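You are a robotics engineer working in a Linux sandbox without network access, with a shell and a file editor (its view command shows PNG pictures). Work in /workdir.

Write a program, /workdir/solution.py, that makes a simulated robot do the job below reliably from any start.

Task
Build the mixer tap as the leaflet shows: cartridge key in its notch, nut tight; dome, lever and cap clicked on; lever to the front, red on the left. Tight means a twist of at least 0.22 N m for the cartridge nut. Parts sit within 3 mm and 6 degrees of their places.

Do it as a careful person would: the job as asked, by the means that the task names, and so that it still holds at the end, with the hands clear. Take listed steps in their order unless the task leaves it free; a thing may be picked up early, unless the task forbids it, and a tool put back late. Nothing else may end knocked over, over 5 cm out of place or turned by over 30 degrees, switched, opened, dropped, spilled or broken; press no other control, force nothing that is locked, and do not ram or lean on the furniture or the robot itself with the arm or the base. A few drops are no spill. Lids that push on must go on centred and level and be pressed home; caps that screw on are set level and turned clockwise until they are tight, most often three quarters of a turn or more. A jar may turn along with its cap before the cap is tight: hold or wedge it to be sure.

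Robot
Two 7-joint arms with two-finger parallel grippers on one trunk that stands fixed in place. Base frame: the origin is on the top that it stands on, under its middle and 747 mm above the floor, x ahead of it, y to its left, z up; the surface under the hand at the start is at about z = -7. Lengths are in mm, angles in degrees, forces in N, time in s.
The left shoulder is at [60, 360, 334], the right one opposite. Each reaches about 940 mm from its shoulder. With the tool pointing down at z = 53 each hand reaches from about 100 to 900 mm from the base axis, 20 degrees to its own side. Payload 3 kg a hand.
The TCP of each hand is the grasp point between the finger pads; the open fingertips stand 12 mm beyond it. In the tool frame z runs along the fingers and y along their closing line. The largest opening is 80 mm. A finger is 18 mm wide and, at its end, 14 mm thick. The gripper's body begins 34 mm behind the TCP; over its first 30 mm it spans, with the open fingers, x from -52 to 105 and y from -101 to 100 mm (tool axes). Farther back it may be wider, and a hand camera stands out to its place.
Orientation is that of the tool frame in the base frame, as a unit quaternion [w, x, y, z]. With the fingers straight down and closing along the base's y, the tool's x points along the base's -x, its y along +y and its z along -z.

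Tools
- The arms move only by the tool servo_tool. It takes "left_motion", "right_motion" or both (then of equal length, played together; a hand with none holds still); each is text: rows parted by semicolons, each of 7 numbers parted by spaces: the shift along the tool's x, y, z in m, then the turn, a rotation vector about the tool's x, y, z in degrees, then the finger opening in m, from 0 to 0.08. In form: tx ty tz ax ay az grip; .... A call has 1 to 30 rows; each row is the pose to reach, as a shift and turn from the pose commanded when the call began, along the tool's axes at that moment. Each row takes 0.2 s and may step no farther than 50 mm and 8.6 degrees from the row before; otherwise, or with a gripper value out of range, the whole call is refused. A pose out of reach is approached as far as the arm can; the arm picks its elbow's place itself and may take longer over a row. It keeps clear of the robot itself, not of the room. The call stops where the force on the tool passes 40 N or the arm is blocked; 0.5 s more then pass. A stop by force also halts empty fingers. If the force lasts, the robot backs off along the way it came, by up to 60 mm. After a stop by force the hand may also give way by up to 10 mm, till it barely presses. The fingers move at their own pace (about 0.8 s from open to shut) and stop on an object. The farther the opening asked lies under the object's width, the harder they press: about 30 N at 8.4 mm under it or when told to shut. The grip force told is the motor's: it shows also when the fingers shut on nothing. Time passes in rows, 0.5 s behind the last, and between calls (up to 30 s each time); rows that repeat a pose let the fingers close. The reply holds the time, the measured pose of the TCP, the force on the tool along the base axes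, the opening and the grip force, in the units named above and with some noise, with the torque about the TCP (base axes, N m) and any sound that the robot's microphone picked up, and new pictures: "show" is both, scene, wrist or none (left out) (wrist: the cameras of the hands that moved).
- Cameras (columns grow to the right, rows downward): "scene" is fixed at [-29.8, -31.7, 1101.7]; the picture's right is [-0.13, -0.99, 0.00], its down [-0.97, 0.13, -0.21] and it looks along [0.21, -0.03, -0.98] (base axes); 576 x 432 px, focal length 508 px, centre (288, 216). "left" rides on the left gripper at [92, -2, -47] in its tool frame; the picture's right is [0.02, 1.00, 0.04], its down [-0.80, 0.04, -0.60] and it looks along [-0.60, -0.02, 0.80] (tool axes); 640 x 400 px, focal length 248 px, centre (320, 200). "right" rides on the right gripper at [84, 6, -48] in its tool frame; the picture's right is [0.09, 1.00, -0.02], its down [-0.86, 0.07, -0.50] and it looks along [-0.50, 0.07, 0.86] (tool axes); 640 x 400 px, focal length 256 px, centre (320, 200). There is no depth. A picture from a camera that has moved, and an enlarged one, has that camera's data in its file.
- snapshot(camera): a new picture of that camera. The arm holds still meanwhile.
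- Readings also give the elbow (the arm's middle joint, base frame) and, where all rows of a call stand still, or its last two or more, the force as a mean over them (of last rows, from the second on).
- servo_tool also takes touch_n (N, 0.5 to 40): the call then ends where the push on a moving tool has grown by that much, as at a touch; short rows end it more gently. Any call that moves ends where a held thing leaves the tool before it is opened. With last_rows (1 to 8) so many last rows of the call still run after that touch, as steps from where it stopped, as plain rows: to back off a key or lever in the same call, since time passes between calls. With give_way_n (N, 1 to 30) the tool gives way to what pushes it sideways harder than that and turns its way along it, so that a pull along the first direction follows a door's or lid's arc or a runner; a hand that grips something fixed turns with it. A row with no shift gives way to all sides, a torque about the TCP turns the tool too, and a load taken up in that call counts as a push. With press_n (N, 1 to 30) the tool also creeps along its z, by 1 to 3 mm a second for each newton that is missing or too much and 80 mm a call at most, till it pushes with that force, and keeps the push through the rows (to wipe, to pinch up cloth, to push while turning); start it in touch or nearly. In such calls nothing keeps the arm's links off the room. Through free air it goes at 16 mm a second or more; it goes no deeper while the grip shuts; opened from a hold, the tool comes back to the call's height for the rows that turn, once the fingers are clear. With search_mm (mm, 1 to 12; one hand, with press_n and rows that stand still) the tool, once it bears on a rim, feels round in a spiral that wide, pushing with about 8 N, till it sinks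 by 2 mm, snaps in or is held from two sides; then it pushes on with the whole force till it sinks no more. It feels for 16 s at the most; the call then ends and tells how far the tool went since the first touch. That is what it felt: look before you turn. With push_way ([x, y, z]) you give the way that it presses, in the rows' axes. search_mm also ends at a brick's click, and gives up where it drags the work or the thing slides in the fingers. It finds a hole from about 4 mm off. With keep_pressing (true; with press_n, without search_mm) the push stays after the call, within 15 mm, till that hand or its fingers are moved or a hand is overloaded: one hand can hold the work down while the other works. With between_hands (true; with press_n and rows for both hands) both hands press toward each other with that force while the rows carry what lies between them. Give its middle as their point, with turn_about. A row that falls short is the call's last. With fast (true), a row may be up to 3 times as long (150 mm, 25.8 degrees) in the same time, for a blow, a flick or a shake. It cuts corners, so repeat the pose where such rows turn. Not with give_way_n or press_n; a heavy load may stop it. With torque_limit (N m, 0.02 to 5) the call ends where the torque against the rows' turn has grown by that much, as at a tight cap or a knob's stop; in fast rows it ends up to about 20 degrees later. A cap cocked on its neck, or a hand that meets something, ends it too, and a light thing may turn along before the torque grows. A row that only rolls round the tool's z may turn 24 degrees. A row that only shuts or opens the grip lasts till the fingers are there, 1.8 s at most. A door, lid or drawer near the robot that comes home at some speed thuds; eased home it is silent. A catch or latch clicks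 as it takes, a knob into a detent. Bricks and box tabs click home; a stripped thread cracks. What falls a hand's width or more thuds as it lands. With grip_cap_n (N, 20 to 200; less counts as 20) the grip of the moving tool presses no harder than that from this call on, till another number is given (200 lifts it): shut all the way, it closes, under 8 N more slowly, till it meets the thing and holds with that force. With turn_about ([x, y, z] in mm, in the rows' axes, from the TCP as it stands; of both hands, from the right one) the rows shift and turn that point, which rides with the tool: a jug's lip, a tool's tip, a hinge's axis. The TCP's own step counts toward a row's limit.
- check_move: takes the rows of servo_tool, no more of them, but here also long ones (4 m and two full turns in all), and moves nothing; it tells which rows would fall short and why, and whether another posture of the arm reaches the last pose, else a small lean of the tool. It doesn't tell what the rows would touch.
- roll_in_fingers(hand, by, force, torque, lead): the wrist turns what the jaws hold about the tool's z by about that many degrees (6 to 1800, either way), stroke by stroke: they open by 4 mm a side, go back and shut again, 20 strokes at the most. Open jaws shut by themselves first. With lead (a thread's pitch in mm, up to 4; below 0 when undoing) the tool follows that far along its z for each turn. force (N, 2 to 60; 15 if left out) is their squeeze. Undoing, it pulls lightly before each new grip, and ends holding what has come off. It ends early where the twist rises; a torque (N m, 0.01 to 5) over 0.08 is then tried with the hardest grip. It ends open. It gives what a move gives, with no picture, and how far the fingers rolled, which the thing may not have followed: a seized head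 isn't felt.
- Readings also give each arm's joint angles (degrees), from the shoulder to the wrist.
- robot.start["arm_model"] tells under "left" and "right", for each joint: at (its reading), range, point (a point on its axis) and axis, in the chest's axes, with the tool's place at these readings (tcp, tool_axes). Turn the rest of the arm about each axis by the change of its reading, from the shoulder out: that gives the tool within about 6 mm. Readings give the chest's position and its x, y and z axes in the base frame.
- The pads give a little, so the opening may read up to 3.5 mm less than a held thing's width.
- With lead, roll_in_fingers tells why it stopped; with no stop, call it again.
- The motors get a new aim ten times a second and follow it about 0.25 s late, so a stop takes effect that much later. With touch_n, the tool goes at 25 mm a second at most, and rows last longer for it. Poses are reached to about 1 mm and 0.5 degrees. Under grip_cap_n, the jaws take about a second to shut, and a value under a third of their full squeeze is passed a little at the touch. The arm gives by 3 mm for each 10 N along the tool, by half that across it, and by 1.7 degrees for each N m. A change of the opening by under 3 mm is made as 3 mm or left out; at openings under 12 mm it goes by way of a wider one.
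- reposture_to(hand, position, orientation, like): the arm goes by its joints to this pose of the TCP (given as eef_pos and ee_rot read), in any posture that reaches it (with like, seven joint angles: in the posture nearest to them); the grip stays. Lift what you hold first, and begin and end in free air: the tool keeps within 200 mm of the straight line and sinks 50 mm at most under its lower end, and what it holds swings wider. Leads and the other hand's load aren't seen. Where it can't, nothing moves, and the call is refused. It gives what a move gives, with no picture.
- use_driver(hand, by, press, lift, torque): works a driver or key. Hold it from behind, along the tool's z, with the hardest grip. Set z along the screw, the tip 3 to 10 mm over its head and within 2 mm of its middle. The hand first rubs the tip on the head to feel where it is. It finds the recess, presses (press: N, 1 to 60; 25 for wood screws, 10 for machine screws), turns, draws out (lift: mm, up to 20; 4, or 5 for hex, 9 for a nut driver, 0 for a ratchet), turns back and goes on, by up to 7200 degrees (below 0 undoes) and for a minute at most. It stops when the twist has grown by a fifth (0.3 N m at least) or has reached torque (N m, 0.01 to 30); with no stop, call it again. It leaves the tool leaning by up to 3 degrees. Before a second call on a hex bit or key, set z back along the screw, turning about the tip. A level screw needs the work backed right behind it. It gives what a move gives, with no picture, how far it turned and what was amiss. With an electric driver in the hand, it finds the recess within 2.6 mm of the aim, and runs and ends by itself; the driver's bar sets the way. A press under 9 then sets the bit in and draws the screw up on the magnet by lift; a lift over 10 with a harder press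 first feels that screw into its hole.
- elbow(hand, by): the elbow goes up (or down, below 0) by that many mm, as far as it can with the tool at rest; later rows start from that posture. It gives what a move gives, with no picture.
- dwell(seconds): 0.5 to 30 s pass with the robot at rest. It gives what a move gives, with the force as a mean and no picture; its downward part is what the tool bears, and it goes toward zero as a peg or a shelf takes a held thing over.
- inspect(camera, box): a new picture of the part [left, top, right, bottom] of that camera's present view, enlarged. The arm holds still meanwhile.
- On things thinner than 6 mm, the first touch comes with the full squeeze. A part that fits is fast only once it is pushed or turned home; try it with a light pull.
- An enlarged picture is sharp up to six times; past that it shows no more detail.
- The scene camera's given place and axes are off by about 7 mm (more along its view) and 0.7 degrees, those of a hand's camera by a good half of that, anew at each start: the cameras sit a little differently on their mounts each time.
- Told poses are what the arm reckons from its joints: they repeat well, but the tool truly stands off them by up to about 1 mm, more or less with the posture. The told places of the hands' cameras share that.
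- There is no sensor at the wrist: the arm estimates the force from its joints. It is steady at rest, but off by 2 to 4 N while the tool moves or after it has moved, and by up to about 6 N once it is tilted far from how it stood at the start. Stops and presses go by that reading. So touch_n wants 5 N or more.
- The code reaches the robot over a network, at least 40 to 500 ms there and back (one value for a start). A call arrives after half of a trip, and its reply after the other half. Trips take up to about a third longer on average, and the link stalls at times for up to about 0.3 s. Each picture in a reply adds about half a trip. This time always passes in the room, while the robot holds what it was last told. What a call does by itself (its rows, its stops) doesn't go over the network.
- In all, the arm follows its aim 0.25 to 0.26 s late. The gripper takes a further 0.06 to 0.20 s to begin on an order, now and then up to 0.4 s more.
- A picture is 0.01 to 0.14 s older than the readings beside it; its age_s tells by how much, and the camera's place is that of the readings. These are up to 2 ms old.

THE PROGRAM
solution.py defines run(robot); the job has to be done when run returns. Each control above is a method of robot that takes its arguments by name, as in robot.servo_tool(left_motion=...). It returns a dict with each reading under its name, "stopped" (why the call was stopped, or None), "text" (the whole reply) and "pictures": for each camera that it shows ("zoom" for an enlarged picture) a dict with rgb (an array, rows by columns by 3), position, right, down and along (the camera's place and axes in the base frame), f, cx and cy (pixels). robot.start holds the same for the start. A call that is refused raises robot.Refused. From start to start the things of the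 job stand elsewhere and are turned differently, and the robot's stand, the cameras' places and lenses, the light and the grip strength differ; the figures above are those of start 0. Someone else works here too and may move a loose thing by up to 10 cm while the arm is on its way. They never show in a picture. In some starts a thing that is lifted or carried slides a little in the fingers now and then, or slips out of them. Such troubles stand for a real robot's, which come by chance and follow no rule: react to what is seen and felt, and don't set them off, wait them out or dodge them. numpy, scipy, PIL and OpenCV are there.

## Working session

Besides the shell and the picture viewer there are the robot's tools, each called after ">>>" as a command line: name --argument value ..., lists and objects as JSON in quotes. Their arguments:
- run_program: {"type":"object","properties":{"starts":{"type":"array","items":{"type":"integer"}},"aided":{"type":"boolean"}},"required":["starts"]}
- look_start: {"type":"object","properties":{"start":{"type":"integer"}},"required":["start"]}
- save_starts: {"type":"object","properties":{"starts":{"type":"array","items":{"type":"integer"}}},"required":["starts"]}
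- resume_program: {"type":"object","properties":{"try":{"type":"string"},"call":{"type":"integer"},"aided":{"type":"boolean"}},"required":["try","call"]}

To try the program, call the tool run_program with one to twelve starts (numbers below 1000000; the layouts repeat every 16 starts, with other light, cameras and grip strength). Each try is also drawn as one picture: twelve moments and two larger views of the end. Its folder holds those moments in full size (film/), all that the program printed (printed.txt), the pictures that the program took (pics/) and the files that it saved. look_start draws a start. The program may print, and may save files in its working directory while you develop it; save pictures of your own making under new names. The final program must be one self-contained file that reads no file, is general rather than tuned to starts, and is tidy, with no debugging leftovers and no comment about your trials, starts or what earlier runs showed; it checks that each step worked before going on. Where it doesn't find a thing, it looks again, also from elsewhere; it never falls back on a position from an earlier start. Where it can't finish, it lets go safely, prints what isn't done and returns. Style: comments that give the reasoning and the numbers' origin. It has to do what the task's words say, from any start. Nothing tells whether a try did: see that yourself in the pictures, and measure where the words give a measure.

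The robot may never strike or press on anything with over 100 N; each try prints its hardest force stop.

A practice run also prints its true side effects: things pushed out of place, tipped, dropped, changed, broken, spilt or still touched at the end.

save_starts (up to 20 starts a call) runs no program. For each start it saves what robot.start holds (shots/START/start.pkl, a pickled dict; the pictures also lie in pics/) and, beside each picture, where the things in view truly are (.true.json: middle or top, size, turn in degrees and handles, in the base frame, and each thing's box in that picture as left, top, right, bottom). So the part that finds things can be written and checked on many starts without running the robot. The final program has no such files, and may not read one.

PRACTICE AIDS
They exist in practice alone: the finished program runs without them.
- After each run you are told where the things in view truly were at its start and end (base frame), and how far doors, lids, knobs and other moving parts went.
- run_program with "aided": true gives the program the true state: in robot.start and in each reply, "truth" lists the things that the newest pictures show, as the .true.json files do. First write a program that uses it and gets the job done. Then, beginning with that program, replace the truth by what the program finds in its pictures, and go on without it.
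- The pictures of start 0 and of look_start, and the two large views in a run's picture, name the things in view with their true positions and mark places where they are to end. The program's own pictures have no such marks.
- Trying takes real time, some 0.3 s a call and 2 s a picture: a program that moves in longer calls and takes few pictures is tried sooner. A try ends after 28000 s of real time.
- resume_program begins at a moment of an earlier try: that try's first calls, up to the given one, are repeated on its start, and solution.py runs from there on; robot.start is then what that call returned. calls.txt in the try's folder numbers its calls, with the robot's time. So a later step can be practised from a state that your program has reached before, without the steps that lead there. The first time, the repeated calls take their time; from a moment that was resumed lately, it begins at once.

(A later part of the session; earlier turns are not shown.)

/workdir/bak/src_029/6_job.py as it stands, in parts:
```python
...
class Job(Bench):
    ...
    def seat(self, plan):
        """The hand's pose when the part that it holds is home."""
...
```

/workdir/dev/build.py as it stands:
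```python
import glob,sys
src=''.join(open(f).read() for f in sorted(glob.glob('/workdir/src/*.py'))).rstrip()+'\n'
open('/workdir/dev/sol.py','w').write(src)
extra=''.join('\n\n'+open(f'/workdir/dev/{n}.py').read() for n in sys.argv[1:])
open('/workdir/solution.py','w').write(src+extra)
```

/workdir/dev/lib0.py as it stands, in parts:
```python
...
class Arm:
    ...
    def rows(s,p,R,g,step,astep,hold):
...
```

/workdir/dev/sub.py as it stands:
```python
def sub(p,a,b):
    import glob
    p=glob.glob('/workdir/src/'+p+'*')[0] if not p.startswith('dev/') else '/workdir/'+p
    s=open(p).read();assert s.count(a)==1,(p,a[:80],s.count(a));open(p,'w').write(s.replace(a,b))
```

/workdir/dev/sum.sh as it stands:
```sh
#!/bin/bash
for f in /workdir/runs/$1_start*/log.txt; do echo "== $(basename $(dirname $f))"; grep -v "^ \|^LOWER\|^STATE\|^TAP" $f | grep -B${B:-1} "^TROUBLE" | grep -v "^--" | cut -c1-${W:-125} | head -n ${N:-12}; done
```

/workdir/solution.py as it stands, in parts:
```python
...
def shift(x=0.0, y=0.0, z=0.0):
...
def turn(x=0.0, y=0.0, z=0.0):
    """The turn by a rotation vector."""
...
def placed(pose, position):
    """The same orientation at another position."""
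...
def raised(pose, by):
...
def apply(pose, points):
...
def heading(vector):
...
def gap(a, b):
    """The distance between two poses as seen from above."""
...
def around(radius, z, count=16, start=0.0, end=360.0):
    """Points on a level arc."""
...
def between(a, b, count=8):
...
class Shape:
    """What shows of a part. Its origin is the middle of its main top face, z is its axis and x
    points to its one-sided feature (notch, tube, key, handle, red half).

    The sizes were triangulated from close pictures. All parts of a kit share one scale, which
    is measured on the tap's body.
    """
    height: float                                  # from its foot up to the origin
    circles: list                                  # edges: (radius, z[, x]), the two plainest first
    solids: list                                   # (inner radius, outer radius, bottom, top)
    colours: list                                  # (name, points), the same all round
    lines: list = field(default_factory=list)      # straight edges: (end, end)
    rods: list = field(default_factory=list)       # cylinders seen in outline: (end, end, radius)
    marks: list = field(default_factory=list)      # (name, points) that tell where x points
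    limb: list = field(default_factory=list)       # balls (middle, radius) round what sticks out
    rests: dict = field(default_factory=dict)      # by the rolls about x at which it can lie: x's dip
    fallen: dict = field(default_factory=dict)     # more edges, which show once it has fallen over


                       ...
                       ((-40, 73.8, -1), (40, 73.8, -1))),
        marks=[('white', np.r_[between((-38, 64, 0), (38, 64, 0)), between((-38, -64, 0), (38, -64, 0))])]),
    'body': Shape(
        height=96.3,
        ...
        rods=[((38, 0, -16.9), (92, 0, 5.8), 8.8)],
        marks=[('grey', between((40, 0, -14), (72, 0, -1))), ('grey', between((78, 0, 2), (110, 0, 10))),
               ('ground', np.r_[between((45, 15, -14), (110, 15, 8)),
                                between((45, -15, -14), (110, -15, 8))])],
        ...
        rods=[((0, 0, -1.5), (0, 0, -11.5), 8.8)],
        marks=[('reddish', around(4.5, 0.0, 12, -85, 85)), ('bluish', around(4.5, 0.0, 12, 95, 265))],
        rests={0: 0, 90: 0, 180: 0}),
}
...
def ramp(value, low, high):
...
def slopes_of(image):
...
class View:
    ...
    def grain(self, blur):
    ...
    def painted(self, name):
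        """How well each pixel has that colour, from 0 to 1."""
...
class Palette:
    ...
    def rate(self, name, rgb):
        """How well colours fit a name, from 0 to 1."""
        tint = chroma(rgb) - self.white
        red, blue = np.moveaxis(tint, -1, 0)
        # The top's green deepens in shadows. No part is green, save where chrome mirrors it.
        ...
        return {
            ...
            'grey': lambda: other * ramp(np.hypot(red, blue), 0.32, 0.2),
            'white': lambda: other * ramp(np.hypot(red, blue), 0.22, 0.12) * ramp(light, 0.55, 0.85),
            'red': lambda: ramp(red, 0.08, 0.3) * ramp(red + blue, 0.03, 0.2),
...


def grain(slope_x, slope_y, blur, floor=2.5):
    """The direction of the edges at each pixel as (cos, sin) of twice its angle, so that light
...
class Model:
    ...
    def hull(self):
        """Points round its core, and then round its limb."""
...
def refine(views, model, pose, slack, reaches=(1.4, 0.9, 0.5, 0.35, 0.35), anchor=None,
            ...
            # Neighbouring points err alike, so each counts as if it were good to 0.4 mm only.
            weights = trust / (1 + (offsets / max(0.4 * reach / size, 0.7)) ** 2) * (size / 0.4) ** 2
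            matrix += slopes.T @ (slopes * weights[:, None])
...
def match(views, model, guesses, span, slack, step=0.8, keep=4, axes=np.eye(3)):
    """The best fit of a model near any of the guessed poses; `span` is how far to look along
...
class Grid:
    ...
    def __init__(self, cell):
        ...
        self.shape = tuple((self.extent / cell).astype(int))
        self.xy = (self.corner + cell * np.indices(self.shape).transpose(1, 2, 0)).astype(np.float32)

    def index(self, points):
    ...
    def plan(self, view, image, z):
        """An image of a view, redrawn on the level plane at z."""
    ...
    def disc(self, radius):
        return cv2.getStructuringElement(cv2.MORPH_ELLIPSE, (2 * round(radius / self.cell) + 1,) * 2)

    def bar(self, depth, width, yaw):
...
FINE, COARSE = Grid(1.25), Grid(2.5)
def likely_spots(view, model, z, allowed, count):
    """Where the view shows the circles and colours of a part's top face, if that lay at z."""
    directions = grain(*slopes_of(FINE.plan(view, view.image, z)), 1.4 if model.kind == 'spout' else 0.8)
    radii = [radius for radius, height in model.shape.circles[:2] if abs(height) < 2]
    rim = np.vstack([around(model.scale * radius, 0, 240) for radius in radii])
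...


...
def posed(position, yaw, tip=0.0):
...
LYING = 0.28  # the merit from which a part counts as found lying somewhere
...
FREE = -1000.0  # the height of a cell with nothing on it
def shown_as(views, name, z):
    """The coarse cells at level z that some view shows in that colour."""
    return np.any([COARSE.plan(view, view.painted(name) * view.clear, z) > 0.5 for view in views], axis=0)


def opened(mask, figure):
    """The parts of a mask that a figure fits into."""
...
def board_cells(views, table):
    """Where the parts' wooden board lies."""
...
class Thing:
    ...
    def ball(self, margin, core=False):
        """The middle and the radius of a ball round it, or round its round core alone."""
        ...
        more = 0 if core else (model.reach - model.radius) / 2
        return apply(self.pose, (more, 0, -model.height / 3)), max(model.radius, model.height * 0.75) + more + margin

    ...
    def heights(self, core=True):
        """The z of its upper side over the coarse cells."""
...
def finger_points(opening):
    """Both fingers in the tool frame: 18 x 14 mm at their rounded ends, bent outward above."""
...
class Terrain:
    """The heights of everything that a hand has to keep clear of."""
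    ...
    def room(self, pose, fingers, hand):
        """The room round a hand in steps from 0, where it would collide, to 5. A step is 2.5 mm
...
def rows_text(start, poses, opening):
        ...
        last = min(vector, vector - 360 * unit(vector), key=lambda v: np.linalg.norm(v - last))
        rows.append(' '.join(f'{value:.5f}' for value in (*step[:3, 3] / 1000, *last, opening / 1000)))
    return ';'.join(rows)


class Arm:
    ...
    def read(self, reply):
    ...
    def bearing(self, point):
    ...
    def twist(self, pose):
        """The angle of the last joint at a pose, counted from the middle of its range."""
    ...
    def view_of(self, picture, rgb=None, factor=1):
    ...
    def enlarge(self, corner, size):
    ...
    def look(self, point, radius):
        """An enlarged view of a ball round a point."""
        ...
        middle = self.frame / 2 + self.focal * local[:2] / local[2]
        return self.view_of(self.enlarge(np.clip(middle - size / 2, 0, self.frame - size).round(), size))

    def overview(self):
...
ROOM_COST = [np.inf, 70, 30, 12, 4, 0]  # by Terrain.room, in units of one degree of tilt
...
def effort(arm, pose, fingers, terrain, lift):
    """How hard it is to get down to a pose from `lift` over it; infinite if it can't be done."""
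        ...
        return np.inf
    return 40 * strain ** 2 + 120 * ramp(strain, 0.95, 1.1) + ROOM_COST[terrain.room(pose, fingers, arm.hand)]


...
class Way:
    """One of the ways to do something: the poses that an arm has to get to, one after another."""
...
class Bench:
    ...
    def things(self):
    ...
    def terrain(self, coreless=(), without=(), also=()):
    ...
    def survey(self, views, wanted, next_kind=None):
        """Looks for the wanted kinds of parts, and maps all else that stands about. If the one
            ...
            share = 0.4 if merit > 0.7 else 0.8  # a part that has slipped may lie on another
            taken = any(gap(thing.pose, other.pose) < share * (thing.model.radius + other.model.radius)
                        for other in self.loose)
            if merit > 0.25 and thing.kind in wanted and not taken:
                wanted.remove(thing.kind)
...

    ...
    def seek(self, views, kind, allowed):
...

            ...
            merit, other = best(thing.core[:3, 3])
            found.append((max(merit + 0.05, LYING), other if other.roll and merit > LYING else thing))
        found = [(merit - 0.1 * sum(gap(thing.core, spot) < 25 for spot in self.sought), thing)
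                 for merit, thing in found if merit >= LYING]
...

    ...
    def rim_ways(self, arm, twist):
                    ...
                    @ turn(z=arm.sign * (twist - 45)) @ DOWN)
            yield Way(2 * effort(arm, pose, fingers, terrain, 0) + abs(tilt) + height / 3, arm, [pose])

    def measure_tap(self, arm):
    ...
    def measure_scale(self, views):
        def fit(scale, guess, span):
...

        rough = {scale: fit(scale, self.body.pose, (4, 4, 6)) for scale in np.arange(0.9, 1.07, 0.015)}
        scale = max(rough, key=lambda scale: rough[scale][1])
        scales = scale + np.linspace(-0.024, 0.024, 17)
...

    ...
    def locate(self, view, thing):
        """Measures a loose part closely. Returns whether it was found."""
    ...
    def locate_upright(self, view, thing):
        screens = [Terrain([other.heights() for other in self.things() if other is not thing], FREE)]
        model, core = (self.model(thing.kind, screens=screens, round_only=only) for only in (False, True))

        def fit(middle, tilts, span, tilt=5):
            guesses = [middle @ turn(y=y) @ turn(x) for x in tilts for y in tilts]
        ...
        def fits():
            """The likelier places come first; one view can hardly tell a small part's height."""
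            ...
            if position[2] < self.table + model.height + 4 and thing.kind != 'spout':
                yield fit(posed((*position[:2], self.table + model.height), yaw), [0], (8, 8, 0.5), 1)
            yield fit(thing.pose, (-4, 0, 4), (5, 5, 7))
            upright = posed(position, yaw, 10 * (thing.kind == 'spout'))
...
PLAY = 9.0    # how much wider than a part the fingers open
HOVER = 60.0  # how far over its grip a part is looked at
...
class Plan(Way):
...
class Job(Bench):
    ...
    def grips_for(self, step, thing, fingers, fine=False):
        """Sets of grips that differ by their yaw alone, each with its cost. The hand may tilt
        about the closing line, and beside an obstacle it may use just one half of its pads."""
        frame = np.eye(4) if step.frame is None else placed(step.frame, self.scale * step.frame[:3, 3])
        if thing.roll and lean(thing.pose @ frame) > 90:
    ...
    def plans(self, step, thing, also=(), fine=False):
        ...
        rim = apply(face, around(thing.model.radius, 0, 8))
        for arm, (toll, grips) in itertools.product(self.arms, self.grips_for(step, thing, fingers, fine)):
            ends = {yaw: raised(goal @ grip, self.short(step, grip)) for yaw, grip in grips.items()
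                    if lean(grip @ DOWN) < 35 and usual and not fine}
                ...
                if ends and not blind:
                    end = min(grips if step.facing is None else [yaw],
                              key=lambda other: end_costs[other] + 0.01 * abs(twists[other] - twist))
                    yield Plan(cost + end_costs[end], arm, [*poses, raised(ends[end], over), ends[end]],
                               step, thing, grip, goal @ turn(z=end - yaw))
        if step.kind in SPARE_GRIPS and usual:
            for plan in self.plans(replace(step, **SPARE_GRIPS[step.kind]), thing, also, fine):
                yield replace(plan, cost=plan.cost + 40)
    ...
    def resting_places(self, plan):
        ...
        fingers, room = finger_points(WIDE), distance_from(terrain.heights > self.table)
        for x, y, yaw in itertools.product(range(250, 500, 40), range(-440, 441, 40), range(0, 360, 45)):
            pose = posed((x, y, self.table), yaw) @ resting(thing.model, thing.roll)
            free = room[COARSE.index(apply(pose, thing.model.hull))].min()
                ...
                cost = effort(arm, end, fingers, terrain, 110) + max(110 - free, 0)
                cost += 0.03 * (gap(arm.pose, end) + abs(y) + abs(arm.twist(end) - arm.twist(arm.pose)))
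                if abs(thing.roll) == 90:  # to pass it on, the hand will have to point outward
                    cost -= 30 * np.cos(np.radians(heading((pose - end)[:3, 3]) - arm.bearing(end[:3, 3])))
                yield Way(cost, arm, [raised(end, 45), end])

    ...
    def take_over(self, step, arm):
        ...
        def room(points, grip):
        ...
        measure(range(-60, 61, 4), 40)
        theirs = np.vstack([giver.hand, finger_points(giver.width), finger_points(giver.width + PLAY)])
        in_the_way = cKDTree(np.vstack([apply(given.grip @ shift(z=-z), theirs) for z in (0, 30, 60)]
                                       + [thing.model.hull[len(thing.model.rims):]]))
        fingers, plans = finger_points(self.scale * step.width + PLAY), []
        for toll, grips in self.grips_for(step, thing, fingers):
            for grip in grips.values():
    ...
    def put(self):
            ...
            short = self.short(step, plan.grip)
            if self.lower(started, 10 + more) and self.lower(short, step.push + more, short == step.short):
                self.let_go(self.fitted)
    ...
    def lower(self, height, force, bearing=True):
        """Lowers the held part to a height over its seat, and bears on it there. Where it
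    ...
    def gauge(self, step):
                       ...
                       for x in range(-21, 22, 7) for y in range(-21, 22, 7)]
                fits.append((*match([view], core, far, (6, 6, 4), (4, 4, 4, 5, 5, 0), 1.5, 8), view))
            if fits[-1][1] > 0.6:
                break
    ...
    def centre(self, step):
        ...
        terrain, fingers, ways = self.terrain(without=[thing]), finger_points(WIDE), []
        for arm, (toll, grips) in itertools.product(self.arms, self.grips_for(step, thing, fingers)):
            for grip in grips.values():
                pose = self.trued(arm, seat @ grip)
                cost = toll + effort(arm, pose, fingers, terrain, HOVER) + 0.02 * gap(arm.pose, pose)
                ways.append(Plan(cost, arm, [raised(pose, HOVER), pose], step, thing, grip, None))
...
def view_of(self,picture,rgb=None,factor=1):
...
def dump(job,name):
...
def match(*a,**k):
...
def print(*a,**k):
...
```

```bash
cd /workdir && cp -r src bak/src_060 && python3 dev/build.py && cp solution.py /tmp/before.py && cat > /tmp/wrap.py <<'EOF'
import sys; sys.path.insert(0,'/workdir/dev')
from sub import sub
sub('2',"# by the rolls about x at which it can lie: x's dip","# x's dip, by the rolls at which it can lie")
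sub('2',"""        marks=[('white', np.r_[between((-38, 64, 0), (38, 64, 0)), between((-38, -64, 0), (38, -64, 0))])]),""",
"""        marks=[('white', np.r_[between((-38, 64, 0), (38, 64, 0)),
                               between((-38, -64, 0), (38, -64, 0))])]),""")
sub('2',"""        marks=[('grey', between((40, 0, -14), (72, 0, -1))), ('grey', between((78, 0, 2), (110, 0, 10))),""",
"""        marks=[('grey', between((40, 0, -14), (72, 0, -1))),
               ('grey', between((78, 0, 2), (110, 0, 10))),""")
sub('2',"""        marks=[('reddish', around(4.5, 0.0, 12, -85, 85)), ('bluish', around(4.5, 0.0, 12, 95, 265))],""",
"""        marks=[('reddish', around(4.5, 0.0, 12, -85, 85)),
               ('bluish', around(4.5, 0.0, 12, 95, 265))],""")
sub('3',"""            'white': lambda: other * ramp(np.hypot(red, blue), 0.22, 0.12) * ramp(light, 0.55, 0.85),""",
"""            'white': lambda: (other * ramp(np.hypot(red, blue), 0.22, 0.12)
                              * ramp(light, 0.55, 0.85)),""")
sub('3',"""            weights = trust / (1 + (offsets / max(0.4 * reach / size, 0.7)) ** 2) * (size / 0.4) ** 2""",
"""            weights = (trust / (1 + (offsets / max(0.4 * reach / size, 0.7)) ** 2)
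                       * (size / 0.4) ** 2)""")
sub('4',"""        self.xy = (self.corner + cell * np.indices(self.shape).transpose(1, 2, 0)).astype(np.float32)""",
"""        self.xy = (self.corner
                   + cell * np.indices(self.shape).transpose(1, 2, 0)).astype(np.float32)""")
sub('4',"""        return cv2.getStructuringElement(cv2.MORPH_ELLIPSE, (2 * round(radius / self.cell) + 1,) * 2)""",
"""        return cv2.getStructuringElement(cv2.MORPH_ELLIPSE,
                                         (2 * round(radius / self.cell) + 1,) * 2)""")
sub('4',"""    directions = grain(*slopes_of(FINE.plan(view, view.image, z)), 1.4 if model.kind == 'spout' else 0.8)""",
"""    directions = grain(*slopes_of(FINE.plan(view, view.image, z)),
                       1.4 if model.kind == 'spout' else 0.8)""")
sub('4',"""    return np.any([COARSE.plan(view, view.painted(name) * view.clear, z) > 0.5 for view in views], axis=0)""",
"""    return np.any([COARSE.plan(view, view.painted(name) * view.clear, z) > 0.5
                   for view in views], axis=0)""")
sub('4',"""        return apply(self.pose, (more, 0, -model.height / 3)), max(model.radius, model.height * 0.75) + more + margin""",
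"""        return (apply(self.pose, (more, 0, -model.height / 3)),
                max(model.radius, model.height * 0.75) + more + margin)""")
sub('5',"""        rows.append(' '.join(f'{value:.5f}' for value in (*step[:3, 3] / 1000, *last, opening / 1000)))""",
"""        rows.append(' '.join(f'{value:.5f}'
                             for value in (*step[:3, 3] / 1000, *last, opening / 1000)))""")
sub('5',"""        return self.view_of(self.enlarge(np.clip(middle - size / 2, 0, self.frame - size).round(), size))""",
"""        return self.view_of(
            self.enlarge(np.clip(middle - size / 2, 0, self.frame - size).round(), size))""")
sub('6',"""    return 40 * strain ** 2 + 120 * ramp(strain, 0.95, 1.1) + ROOM_COST[terrain.room(pose, fingers, arm.hand)]""",
"""    return (40 * strain ** 2 + 120 * ramp(strain, 0.95, 1.1)
            + ROOM_COST[terrain.room(pose, fingers, arm.hand)])""")
sub('6',"""            taken = any(gap(thing.pose, other.pose) < share * (thing.model.radius + other.model.radius)
                        for other in self.loose)""",
"""            taken = any(
                gap(thing.pose, other.pose) < share * (thing.model.radius + other.model.radius)
                for other in self.loose)""")
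sub('6',"""            found.append((max(merit + 0.05, LYING), other if other.roll and merit > LYING else thing))""",
"""            found.append((max(merit + 0.05, LYING),
                          other if other.roll and merit > LYING else thing))""")
sub('6',"""            yield Way(2 * effort(arm, pose, fingers, terrain, 0) + abs(tilt) + height / 3, arm, [pose])""",
"""            yield Way(2 * effort(arm, pose, fingers, terrain, 0) + abs(tilt) + height / 3,
                      arm, [pose])""")
sub('6',"""        rough = {scale: fit(scale, self.body.pose, (4, 4, 6)) for scale in np.arange(0.9, 1.07, 0.015)}""",
"""        rough = {scale: fit(scale, self.body.pose, (4, 4, 6))
                 for scale in np.arange(0.9, 1.07, 0.015)}""")
sub('6',"""        screens = [Terrain([other.heights() for other in self.things() if other is not thing], FREE)]
        model, core = (self.model(thing.kind, screens=screens, round_only=only) for only in (False, True))""",
"""        screens = [Terrain([other.heights() for other in self.things() if other is not thing],
                           FREE)]
        model, core = (self.model(thing.kind, screens=screens, round_only=only)
                       for only in (False, True))""")
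sub('6',"""                yield fit(posed((*position[:2], self.table + model.height), yaw), [0], (8, 8, 0.5), 1)""",
"""                yield fit(posed((*position[:2], self.table + model.height), yaw),
                          [0], (8, 8, 0.5), 1)""")
sub('7',"""        frame = np.eye(4) if step.frame is None else placed(step.frame, self.scale * step.frame[:3, 3])""",
"""        frame = (np.eye(4) if step.frame is None
                 else placed(step.frame, self.scale * step.frame[:3, 3]))""")
sub('7',"""        for arm, (toll, grips) in itertools.product(self.arms, self.grips_for(step, thing, fingers, fine)):""",
"""        for arm, (toll, grips) in itertools.product(
                self.arms, self.grips_for(step, thing, fingers, fine)):""")
sub('7',"""                    end = min(grips if step.facing is None else [yaw],
                              key=lambda other: end_costs[other] + 0.01 * abs(twists[other] - twist))
                    yield Plan(cost + end_costs[end], arm, [*poses, raised(ends[end], over), ends[end]],
                               step, thing, grip, goal @ turn(z=end - yaw))""",
"""                    end = min(
                        grips if step.facing is None else [yaw],
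                        key=lambda other: end_costs[other] + 0.01 * abs(twists[other] - twist))
                    yield Plan(cost + end_costs[end], arm,
                               [*poses, raised(ends[end], over), ends[end]],
                               step, thing, grip, goal @ turn(z=end - yaw))""")
sub('7',"""        for x, y, yaw in itertools.product(range(250, 500, 40), range(-440, 441, 40), range(0, 360, 45)):""",
"""        for x, y, yaw in itertools.product(
                range(250, 500, 40), range(-440, 441, 40), range(0, 360, 45)):""")
sub('7',"""                cost += 0.03 * (gap(arm.pose, end) + abs(y) + abs(arm.twist(end) - arm.twist(arm.pose)))""",
"""                cost += 0.03 * (gap(arm.pose, end) + abs(y)
                                + abs(arm.twist(end) - arm.twist(arm.pose)))""")
sub('7',"""                    cost -= 30 * np.cos(np.radians(heading((pose - end)[:3, 3]) - arm.bearing(end[:3, 3])))""",
"""                    cost -= 30 * np.cos(np.radians(heading((pose - end)[:3, 3])
                                                   - arm.bearing(end[:3, 3])))""")
sub('7',"""        theirs = np.vstack([giver.hand, finger_points(giver.width), finger_points(giver.width + PLAY)])
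        in_the_way = cKDTree(np.vstack([apply(given.grip @ shift(z=-z), theirs) for z in (0, 30, 60)]
                                       + [thing.model.hull[len(thing.model.rims):]]))""",
"""        theirs = np.vstack([giver.hand, finger_points(giver.width),
                            finger_points(giver.width + PLAY)])
        in_the_way = cKDTree(np.vstack(
            [apply(given.grip @ shift(z=-z), theirs) for z in (0, 30, 60)]
            + [thing.model.hull[len(thing.model.rims):]]))""")
sub('7',"""            if self.lower(started, 10 + more) and self.lower(short, step.push + more, short == step.short):""",
"""            if (self.lower(started, 10 + more)
                    and self.lower(short, step.push + more, short == step.short)):""")
sub('7',"""                fits.append((*match([view], core, far, (6, 6, 4), (4, 4, 4, 5, 5, 0), 1.5, 8), view))""",
"""                fits.append((*match([view], core, far, (6, 6, 4), (4, 4, 4, 5, 5, 0), 1.5, 8),
                             view))""")
sub('7',"""        for arm, (toll, grips) in itertools.product(self.arms, self.grips_for(step, thing, fingers)):""",
"""        for arm, (toll, grips) in itertools.product(
                self.arms, self.grips_for(step, thing, fingers)):""")
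sub('7',"""                cost = toll + effort(arm, pose, fingers, terrain, HOVER) + 0.02 * gap(arm.pose, pose)""",
"""                cost = (toll + effort(arm, pose, fingers, terrain, HOVER)
                        + 0.02 * gap(arm.pose, pose))""")
EOF
python3 /tmp/wrap.py && python3 dev/build.py && python3 - <<'EOF'
import ast
a=ast.dump(ast.parse(open('/tmp/before.py').read()));b=ast.dump(ast.parse(open('/workdir/solution.py').read()))
print('same', a==b)
EOF
cat > /tmp/w2.py <<'EOF'
import sys; sys.path.insert(0,'/workdir/dev')
from sub import sub
sub('4',"""    covered, board = ~shown_as(views, 'green', table), opened(board_cells(views, table), COARSE.disc(60))
""","""    covered = ~shown_as(views, 'green', table)
    board = opened(board_cells(views, table), COARSE.disc(60))
""")
sub('7',"""            if not self.locate(arm.look(*thing.ball(20 if step.kind in self.suspect else 8)), thing):
""","""            view = arm.look(*thing.ball(20 if step.kind in self.suspect else 8))
            if not self.locate(view, thing):
""")
sub('1',"""a model of its edges to close pictures: before the grip, in the hand, and again in its seat.
""","""a model of its edges to close pictures: before the grip, in the hand, and again in its seat.

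A step that doesn't work out is tried again after a new survey. A part that has slipped and
fallen over is turned the right way up by passing it from one hand to the other.
""")
EOF
python3 /tmp/w2.py; python3 dev/build.py; awk 'length>100{print FILENAME":"FNR": "$0}' src/*.py
python3 - <<'EOF'
import ast,re,collections
src=open('/workdir/solution.py').read()
t=ast.parse(src)
names=[]
for n in ast.walk(t):
    if isinstance(n,(ast.FunctionDef,ast.ClassDef)): names.append(n.name)
for n in t.body:
    if isinstance(n,ast.Assign):
        for x in n.targets:
            for y in ast.walk(x):
                if isinstance(y,ast.Name): names.append(y.id)
    if isinstance(n,(ast.Import,ast.ImportFrom)):
        names+= [(a.asname or a.name) for a in n.names]
used=collections.Counter()
for n in ast.walk(t):
    if isinstance(n,ast.Name) and isinstance(n.ctx,ast.Load): used[n.id]+=1
    if isinstance(n,ast.Attribute) and isinstance(n.ctx,ast.Load): used[n.attr]+=1
print('unused',[n for n in set(names) if not used[n]])
st={n.attr for n in ast.walk(t) if isinstance(n,ast.Attribute) and isinstance(n.ctx,ast.Store)}
print('attrs',[a for a in st if not used[a]])
for f in ast.walk(t):
    if isinstance(f,ast.FunctionDef):
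        loads={n.id for n in ast.walk(f) if isinstance(n,ast.Name) and isinstance(n.ctx,ast.Load)}
        stores={n.id for n in ast.walk(f) if isinstance(n,ast.Name) and isinstance(n.ctx,ast.Store)}|{a.arg for a in f.args.args}
        u=stores-loads-{'_','self'}
        if u: print(f.name,u)
EOF
```

```text
same True
src/7_job.py:492:                 if toll < 26 and roll < 135 and stretch > 218 and (clear := room(arm.hand, grip)) > 8:
unused ['run']
attrs []
```

```bash
cd /workdir && cat > /tmp/w3.py <<'EOF'
import sys; sys.path.insert(0,'/workdir/dev')
from sub import sub
sub('7',"""                if toll < 26 and roll < 135 and stretch > 218 and (clear := room(arm.hand, grip)) > 8:
""","""                if (toll < 26 and roll < 135 and stretch > 218
                        and (clear := room(arm.hand, grip)) > 8):
""")
EOF
python3 /tmp/w3.py; python3 dev/build.py rec guard; awk 'length>100{print FILENAME":"FNR": "$0}' src/*.py; python3 -c "import ast;ast.parse(open('solution.py').read())"; cat dev/guard.py; wc -l dev/rec.py; rm -rf bak/src_060; cp -r src bak/src_061
```

```text
_run=run
def run(robot):
    import traceback
    try: _run(robot)
    except Exception as e:
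        open('crash.txt','w').write(traceback.format_exc());print('CRASH',repr(e)[:200],traceback.extract_tb(e.__traceback__)[-1].lineno)
116 dev/rec.py
```

>>> run_program --starts '[186,187,188,189]'

```text
start 186: the program ran to its end; ended at 1207 s after 771 calls; force stops 0; side effects: none; picture: runs/061_start186/film.png
truly, at the start (base frame, mm): glide ring middle [331.0, 437.0, 18.0], turned 73.0 degrees; swivel spout middle [77.0, 145.0, 19.0], turned 45.0 degrees; glide ring middle [308.0, 371.0, 18.0], turned -115.0 degrees; mixer cartridge middle [197.0, 166.0, 28.0], turned -101.0 degrees; heat stop ring middle [285.0, 307.0, 19.0], turned -110.0 degrees; cartridge nut middle [50.0, -201.0, 5.0], turned 20.0 degrees; dome cover middle [283.0, -70.0, 10.0], turned -133.0 degrees; mixer lever middle [209.0, 38.0, 13.0], turned -5.0 degrees; red and blue index cap middle [111.0, -52.0, 3.0], turned -18.0 degrees; leaflet middle [552.0, 122.0, 129.0], turned -112.0 degrees; tap parts board middle [348.0, 357.0, 13.0], turned -110.0 degrees
truly, at the end (base frame, mm): glide ring middle [296.0, 102.0, 79.0], turned 13.0 degrees; swivel spout middle [243.0, 116.0, 70.0], turned -105.0 degrees; glide ring middle [296.0, 102.0, 37.0], turned -128.0 degrees; mixer cartridge middle [297.0, 102.0, 94.0], turned -104.0 degrees; heat stop ring middle [296.0, 102.0, 105.0], turned -124.0 degrees; cartridge nut middle [295.0, 102.0, 92.0], turned 143.0 degrees; dome cover middle [295.0, 102.0, 97.0], turned -112.0 degrees; mixer lever middle [264.0, 110.0, 129.0], turned -104.0 degrees; red and blue index cap middle [296.0, 102.0, 141.0], turned -105.0 degrees; envelopes carton middle [364.0, -961.0, 52.0], turned -100.0 degrees
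The tap is built.

start 187: the program ran to its end; ended at 1122 s after 745 calls; force stops 0; side effects: none; picture: runs/061_start187/film.png
truly, at the start (base frame, mm): glide ring middle [284.0, 422.0, 15.0], turned -95.0 degrees; swivel spout middle [382.0, 299.0, 25.0], turned 163.0 degrees; glide ring middle [274.0, 352.0, 15.0], turned 83.0 degrees; mixer cartridge middle [264.0, -110.0, 25.0], turned 28.0 degrees; heat stop ring middle [266.0, 283.0, 16.0], turned -97.0 degrees; cartridge nut middle [20.0, -99.0, 3.0], turned 50.0 degrees; dome cover middle [428.0, 69.0, 7.0], turned -72.0 degrees; mixer lever middle [196.0, -216.0, 10.0], turned -43.0 degrees; red and blue index cap middle [212.0, 150.0, 0.0], turned -177.0 degrees; leaflet middle [583.0, 60.0, 126.0], turned -101.0 degrees; tap parts board middle [319.0, 346.0, 10.0], turned -97.0 degrees
truly, at the end (base frame, mm): glide ring middle [307.0, 63.0, 75.0], turned -166.0 degrees; swivel spout middle [255.0, 73.0, 66.0], turned -101.0 degrees; mixer cartridge middle [308.0, 62.0, 90.0], turned -102.0 degrees; heat stop ring middle [307.0, 63.0, 100.0], turned -109.0 degrees; cartridge nut middle [307.0, 62.0, 87.0], turned 84.0 degrees; dome cover middle [307.0, 62.0, 93.0], turned -62.0 degrees; mixer lever middle [275.0, 69.0, 124.0], turned -102.0 degrees; red and blue index cap middle [306.0, 62.0, 136.0], turned -101.0 degrees
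The tap is built.

start 188: the program ran to its end; ended at 1114 s after 679 calls; force stops 0; side effects: none; picture: runs/061_start188/film.png
truly, at the start (base frame, mm): glide ring middle [115.0, 211.0, 16.0], turned -103.0 degrees; swivel spout middle [418.0, 136.0, 17.0], turned 33.0 degrees; glide ring middle [109.0, 140.0, 16.0], turned -85.0 degrees; mixer cartridge middle [286.0, -213.0, 25.0], turned -70.0 degrees; heat stop ring middle [100.0, 72.0, 17.0], turned -95.0 degrees; cartridge nut middle [442.0, -260.0, 4.0], turned -63.0 degrees; dome cover middle [132.0, -229.0, 8.0], turned -61.0 degrees; mixer lever middle [190.0, -55.0, 11.0], turned 84.0 degrees; red and blue index cap middle [263.0, -173.0, 1.0], turned 65.0 degrees; leaflet middle [610.0, 63.0, 128.0], turned -86.0 degrees; pipe clips carton middle [683.0, -500.0, 28.0], turned -29.0 degrees; tap grease carton middle [592.0, 553.0, 15.0], turned -72.0 degrees
truly, at the end (base frame, mm): glide ring middle [322.0, 22.0, 73.0], turned -127.0 degrees; swivel spout middle [271.0, 16.0, 64.0], turned -84.0 degrees; mixer cartridge middle [324.0, 22.0, 87.0], turned -85.0 degrees; heat stop ring middle [322.0, 22.0, 97.0], turned -119.0 degrees; cartridge nut middle [322.0, 22.0, 84.0], turned -1.0 degrees; dome cover middle [322.0, 22.0, 89.0], turned 17.0 degrees; mixer lever middle [291.0, 19.0, 120.0], turned -84.0 degrees; red and blue index cap middle [322.0, 22.0, 130.0], turned -84.0 degrees
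The tap is built.

start 189: the program ran to its end; ended at 1089 s after 894 calls; force stops 0; side effects: none; picture: runs/061_start189/film.png
truly, at the start (base frame, mm): glide ring middle [247.0, 386.0, 14.0], turned 84.0 degrees; swivel spout middle [339.0, 334.0, 31.0], turned 178.0 degrees; glide ring middle [258.0, 313.0, 14.0], turned 103.0 degrees; mixer cartridge middle [352.0, -22.0, 24.0], turned 125.0 degrees; heat stop ring middle [268.0, 242.0, 15.0], turned -178.0 degrees; cartridge nut middle [243.0, 80.0, 2.0], turned -33.0 degrees; dome cover middle [269.0, -45.0, 7.0], turned 103.0 degrees; mixer lever middle [341.0, -252.0, 9.0], turned -129.0 degrees; red and blue index cap middle [180.0, -130.0, -1.0], turned -117.0 degrees; leaflet middle [533.0, 120.0, 126.0], turned -100.0 degrees; tap parts board middle [302.0, 320.0, 9.0], turned -82.0 degrees
truly, at the end (base frame, mm): glide ring middle [323.0, 95.0, 73.0], turned 67.0 degrees; swivel spout middle [271.0, 97.0, 64.0], turned -92.0 degrees; glide ring middle [323.0, 95.0, 32.0], turned 86.0 degrees; mixer cartridge middle [325.0, 96.0, 87.0], turned -92.0 degrees; heat stop ring middle [323.0, 96.0, 97.0], turned 166.0 degrees; cartridge nut middle [323.0, 95.0, 85.0], turned 146.0 degrees; dome cover middle [323.0, 95.0, 90.0], turned 101.0 degrees; mixer lever middle [292.0, 97.0, 121.0], turned -92.0 degrees; red and blue index cap middle [323.0, 96.0, 132.0], turned -92.0 degrees
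The tap is built.
```

```bash
cd /workdir && N=14 dev/sum.sh 061
```

```text
== 061_start186
== 061_start187
PLAN left 36 [283.5 422.2 27.3|y18.3 l30.4] rel [0.0 0.0 9.0|y18.3 l30.0] 
TROUBLE the left hand was held up (stopped in row 4 (left hand): the held thing left the tool)
LOCATE ring v26 [343.0 317.0 10.9|y0.0 l0.0] -> [343.0 317.0 10.9|y0.0 l0.0] 0.5 LOST
TROUBLE the upper glide ring is not where it was seen
== 061_start188
PLAN right 0 [107.6 140.3 27.4|y35.5 l0.1] rel [0.0 0.0 7.3|y35.5 l0.0] 
TROUBLE the right hand was held up (stopped in row 4 (right hand): the held thing left the tool)
LOCATE dome v37 [135.5 -230.1 26.0|y10.4 l0.0] -> [135.5 -230.1 26.0|y10.4 l0.0] 0.13 LOST
TROUBLE the dome is not where it was seen
== 061_start189
LOCATE cartridge v26 [355.1 -20.9 27.2|y-145.2 l0.0] -> [355.1 -20.9 27.2|y-145.2 l0.0] 0.07 LOST
TROUBLE the cartridge is not where it was seen
```

View /workdir/runs/061_start189/film.png

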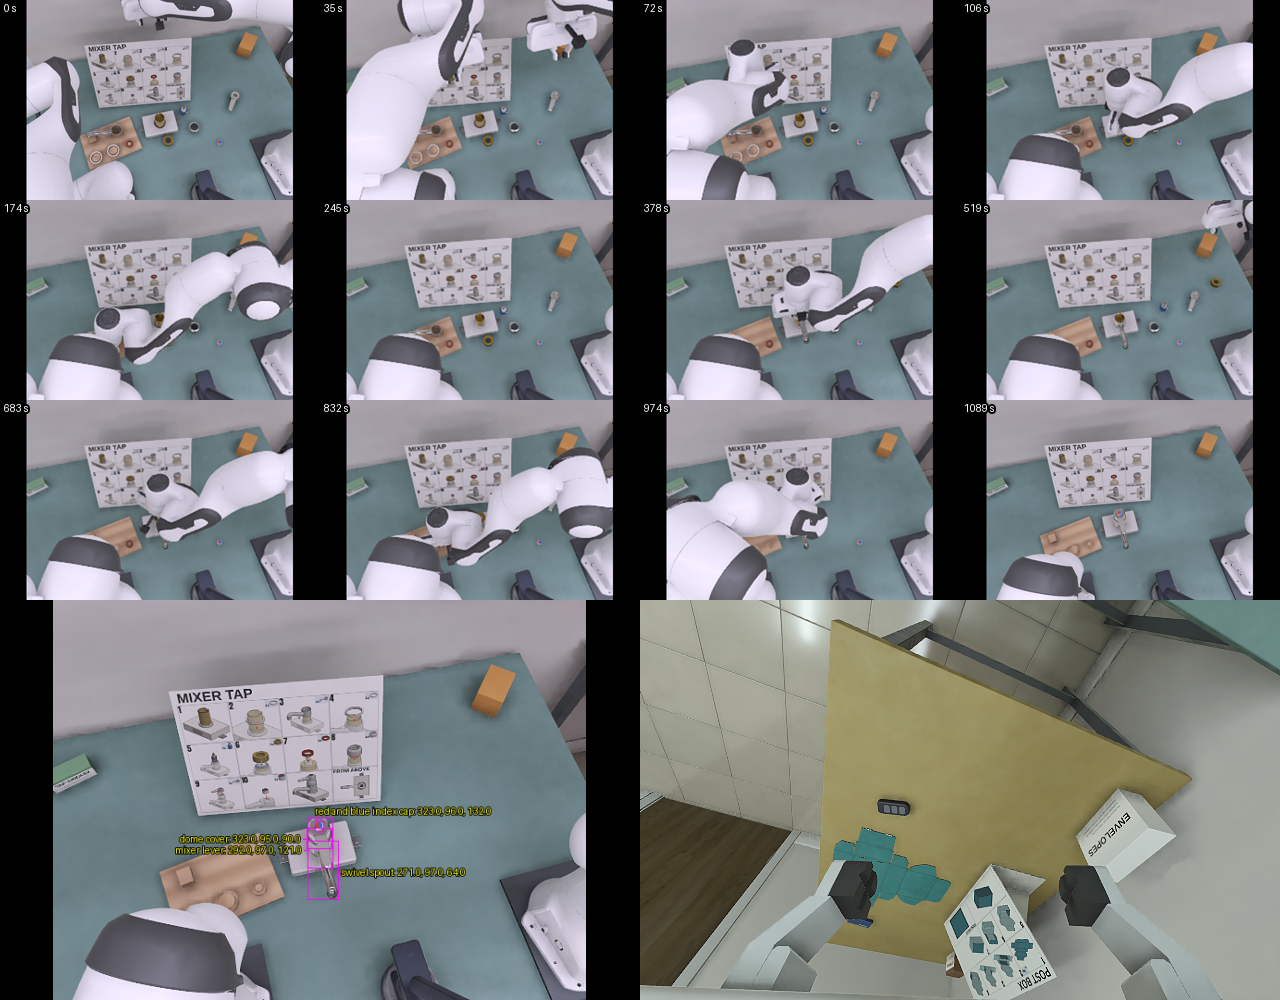

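```bash
cd /workdir && python3 dev/build.py && cp solution.py bak/solution_062.py && md5sum solution.py && wc -l solution.py && grep -nE "open\(|pickle|truth|import os|print\(|np\.load|imread|imwrite" solution.py; tail -15 solution.py
```

```text
84a4f55f9e32584026a404e6c998a1f2  solution.py
2330 solution.py
1733:                    print(f'The {swung.name} may be a little off the front: {trouble}')
1745:                print(f'Trying again: {trouble}')
2324:        print('The tap is built.')
2326:        print(f'Giving up: {trouble}')
2327:        print('Not done:', ', '.join(step.name for step in job.to_do))
        arm.set_opening(WIDE)
        arm.move(over, pace=12)


def run(robot):
    job = Job(robot)
    try:
        job.build()
        print('The tap is built.')
    except job.troubles as trouble:
        print(f'Giving up: {trouble}')
        print('Not done:', ', '.join(step.name for step in job.to_do))
    for arm in job.arms:
        with contextlib.suppress(*job.troubles):
            job.park(arm)
```

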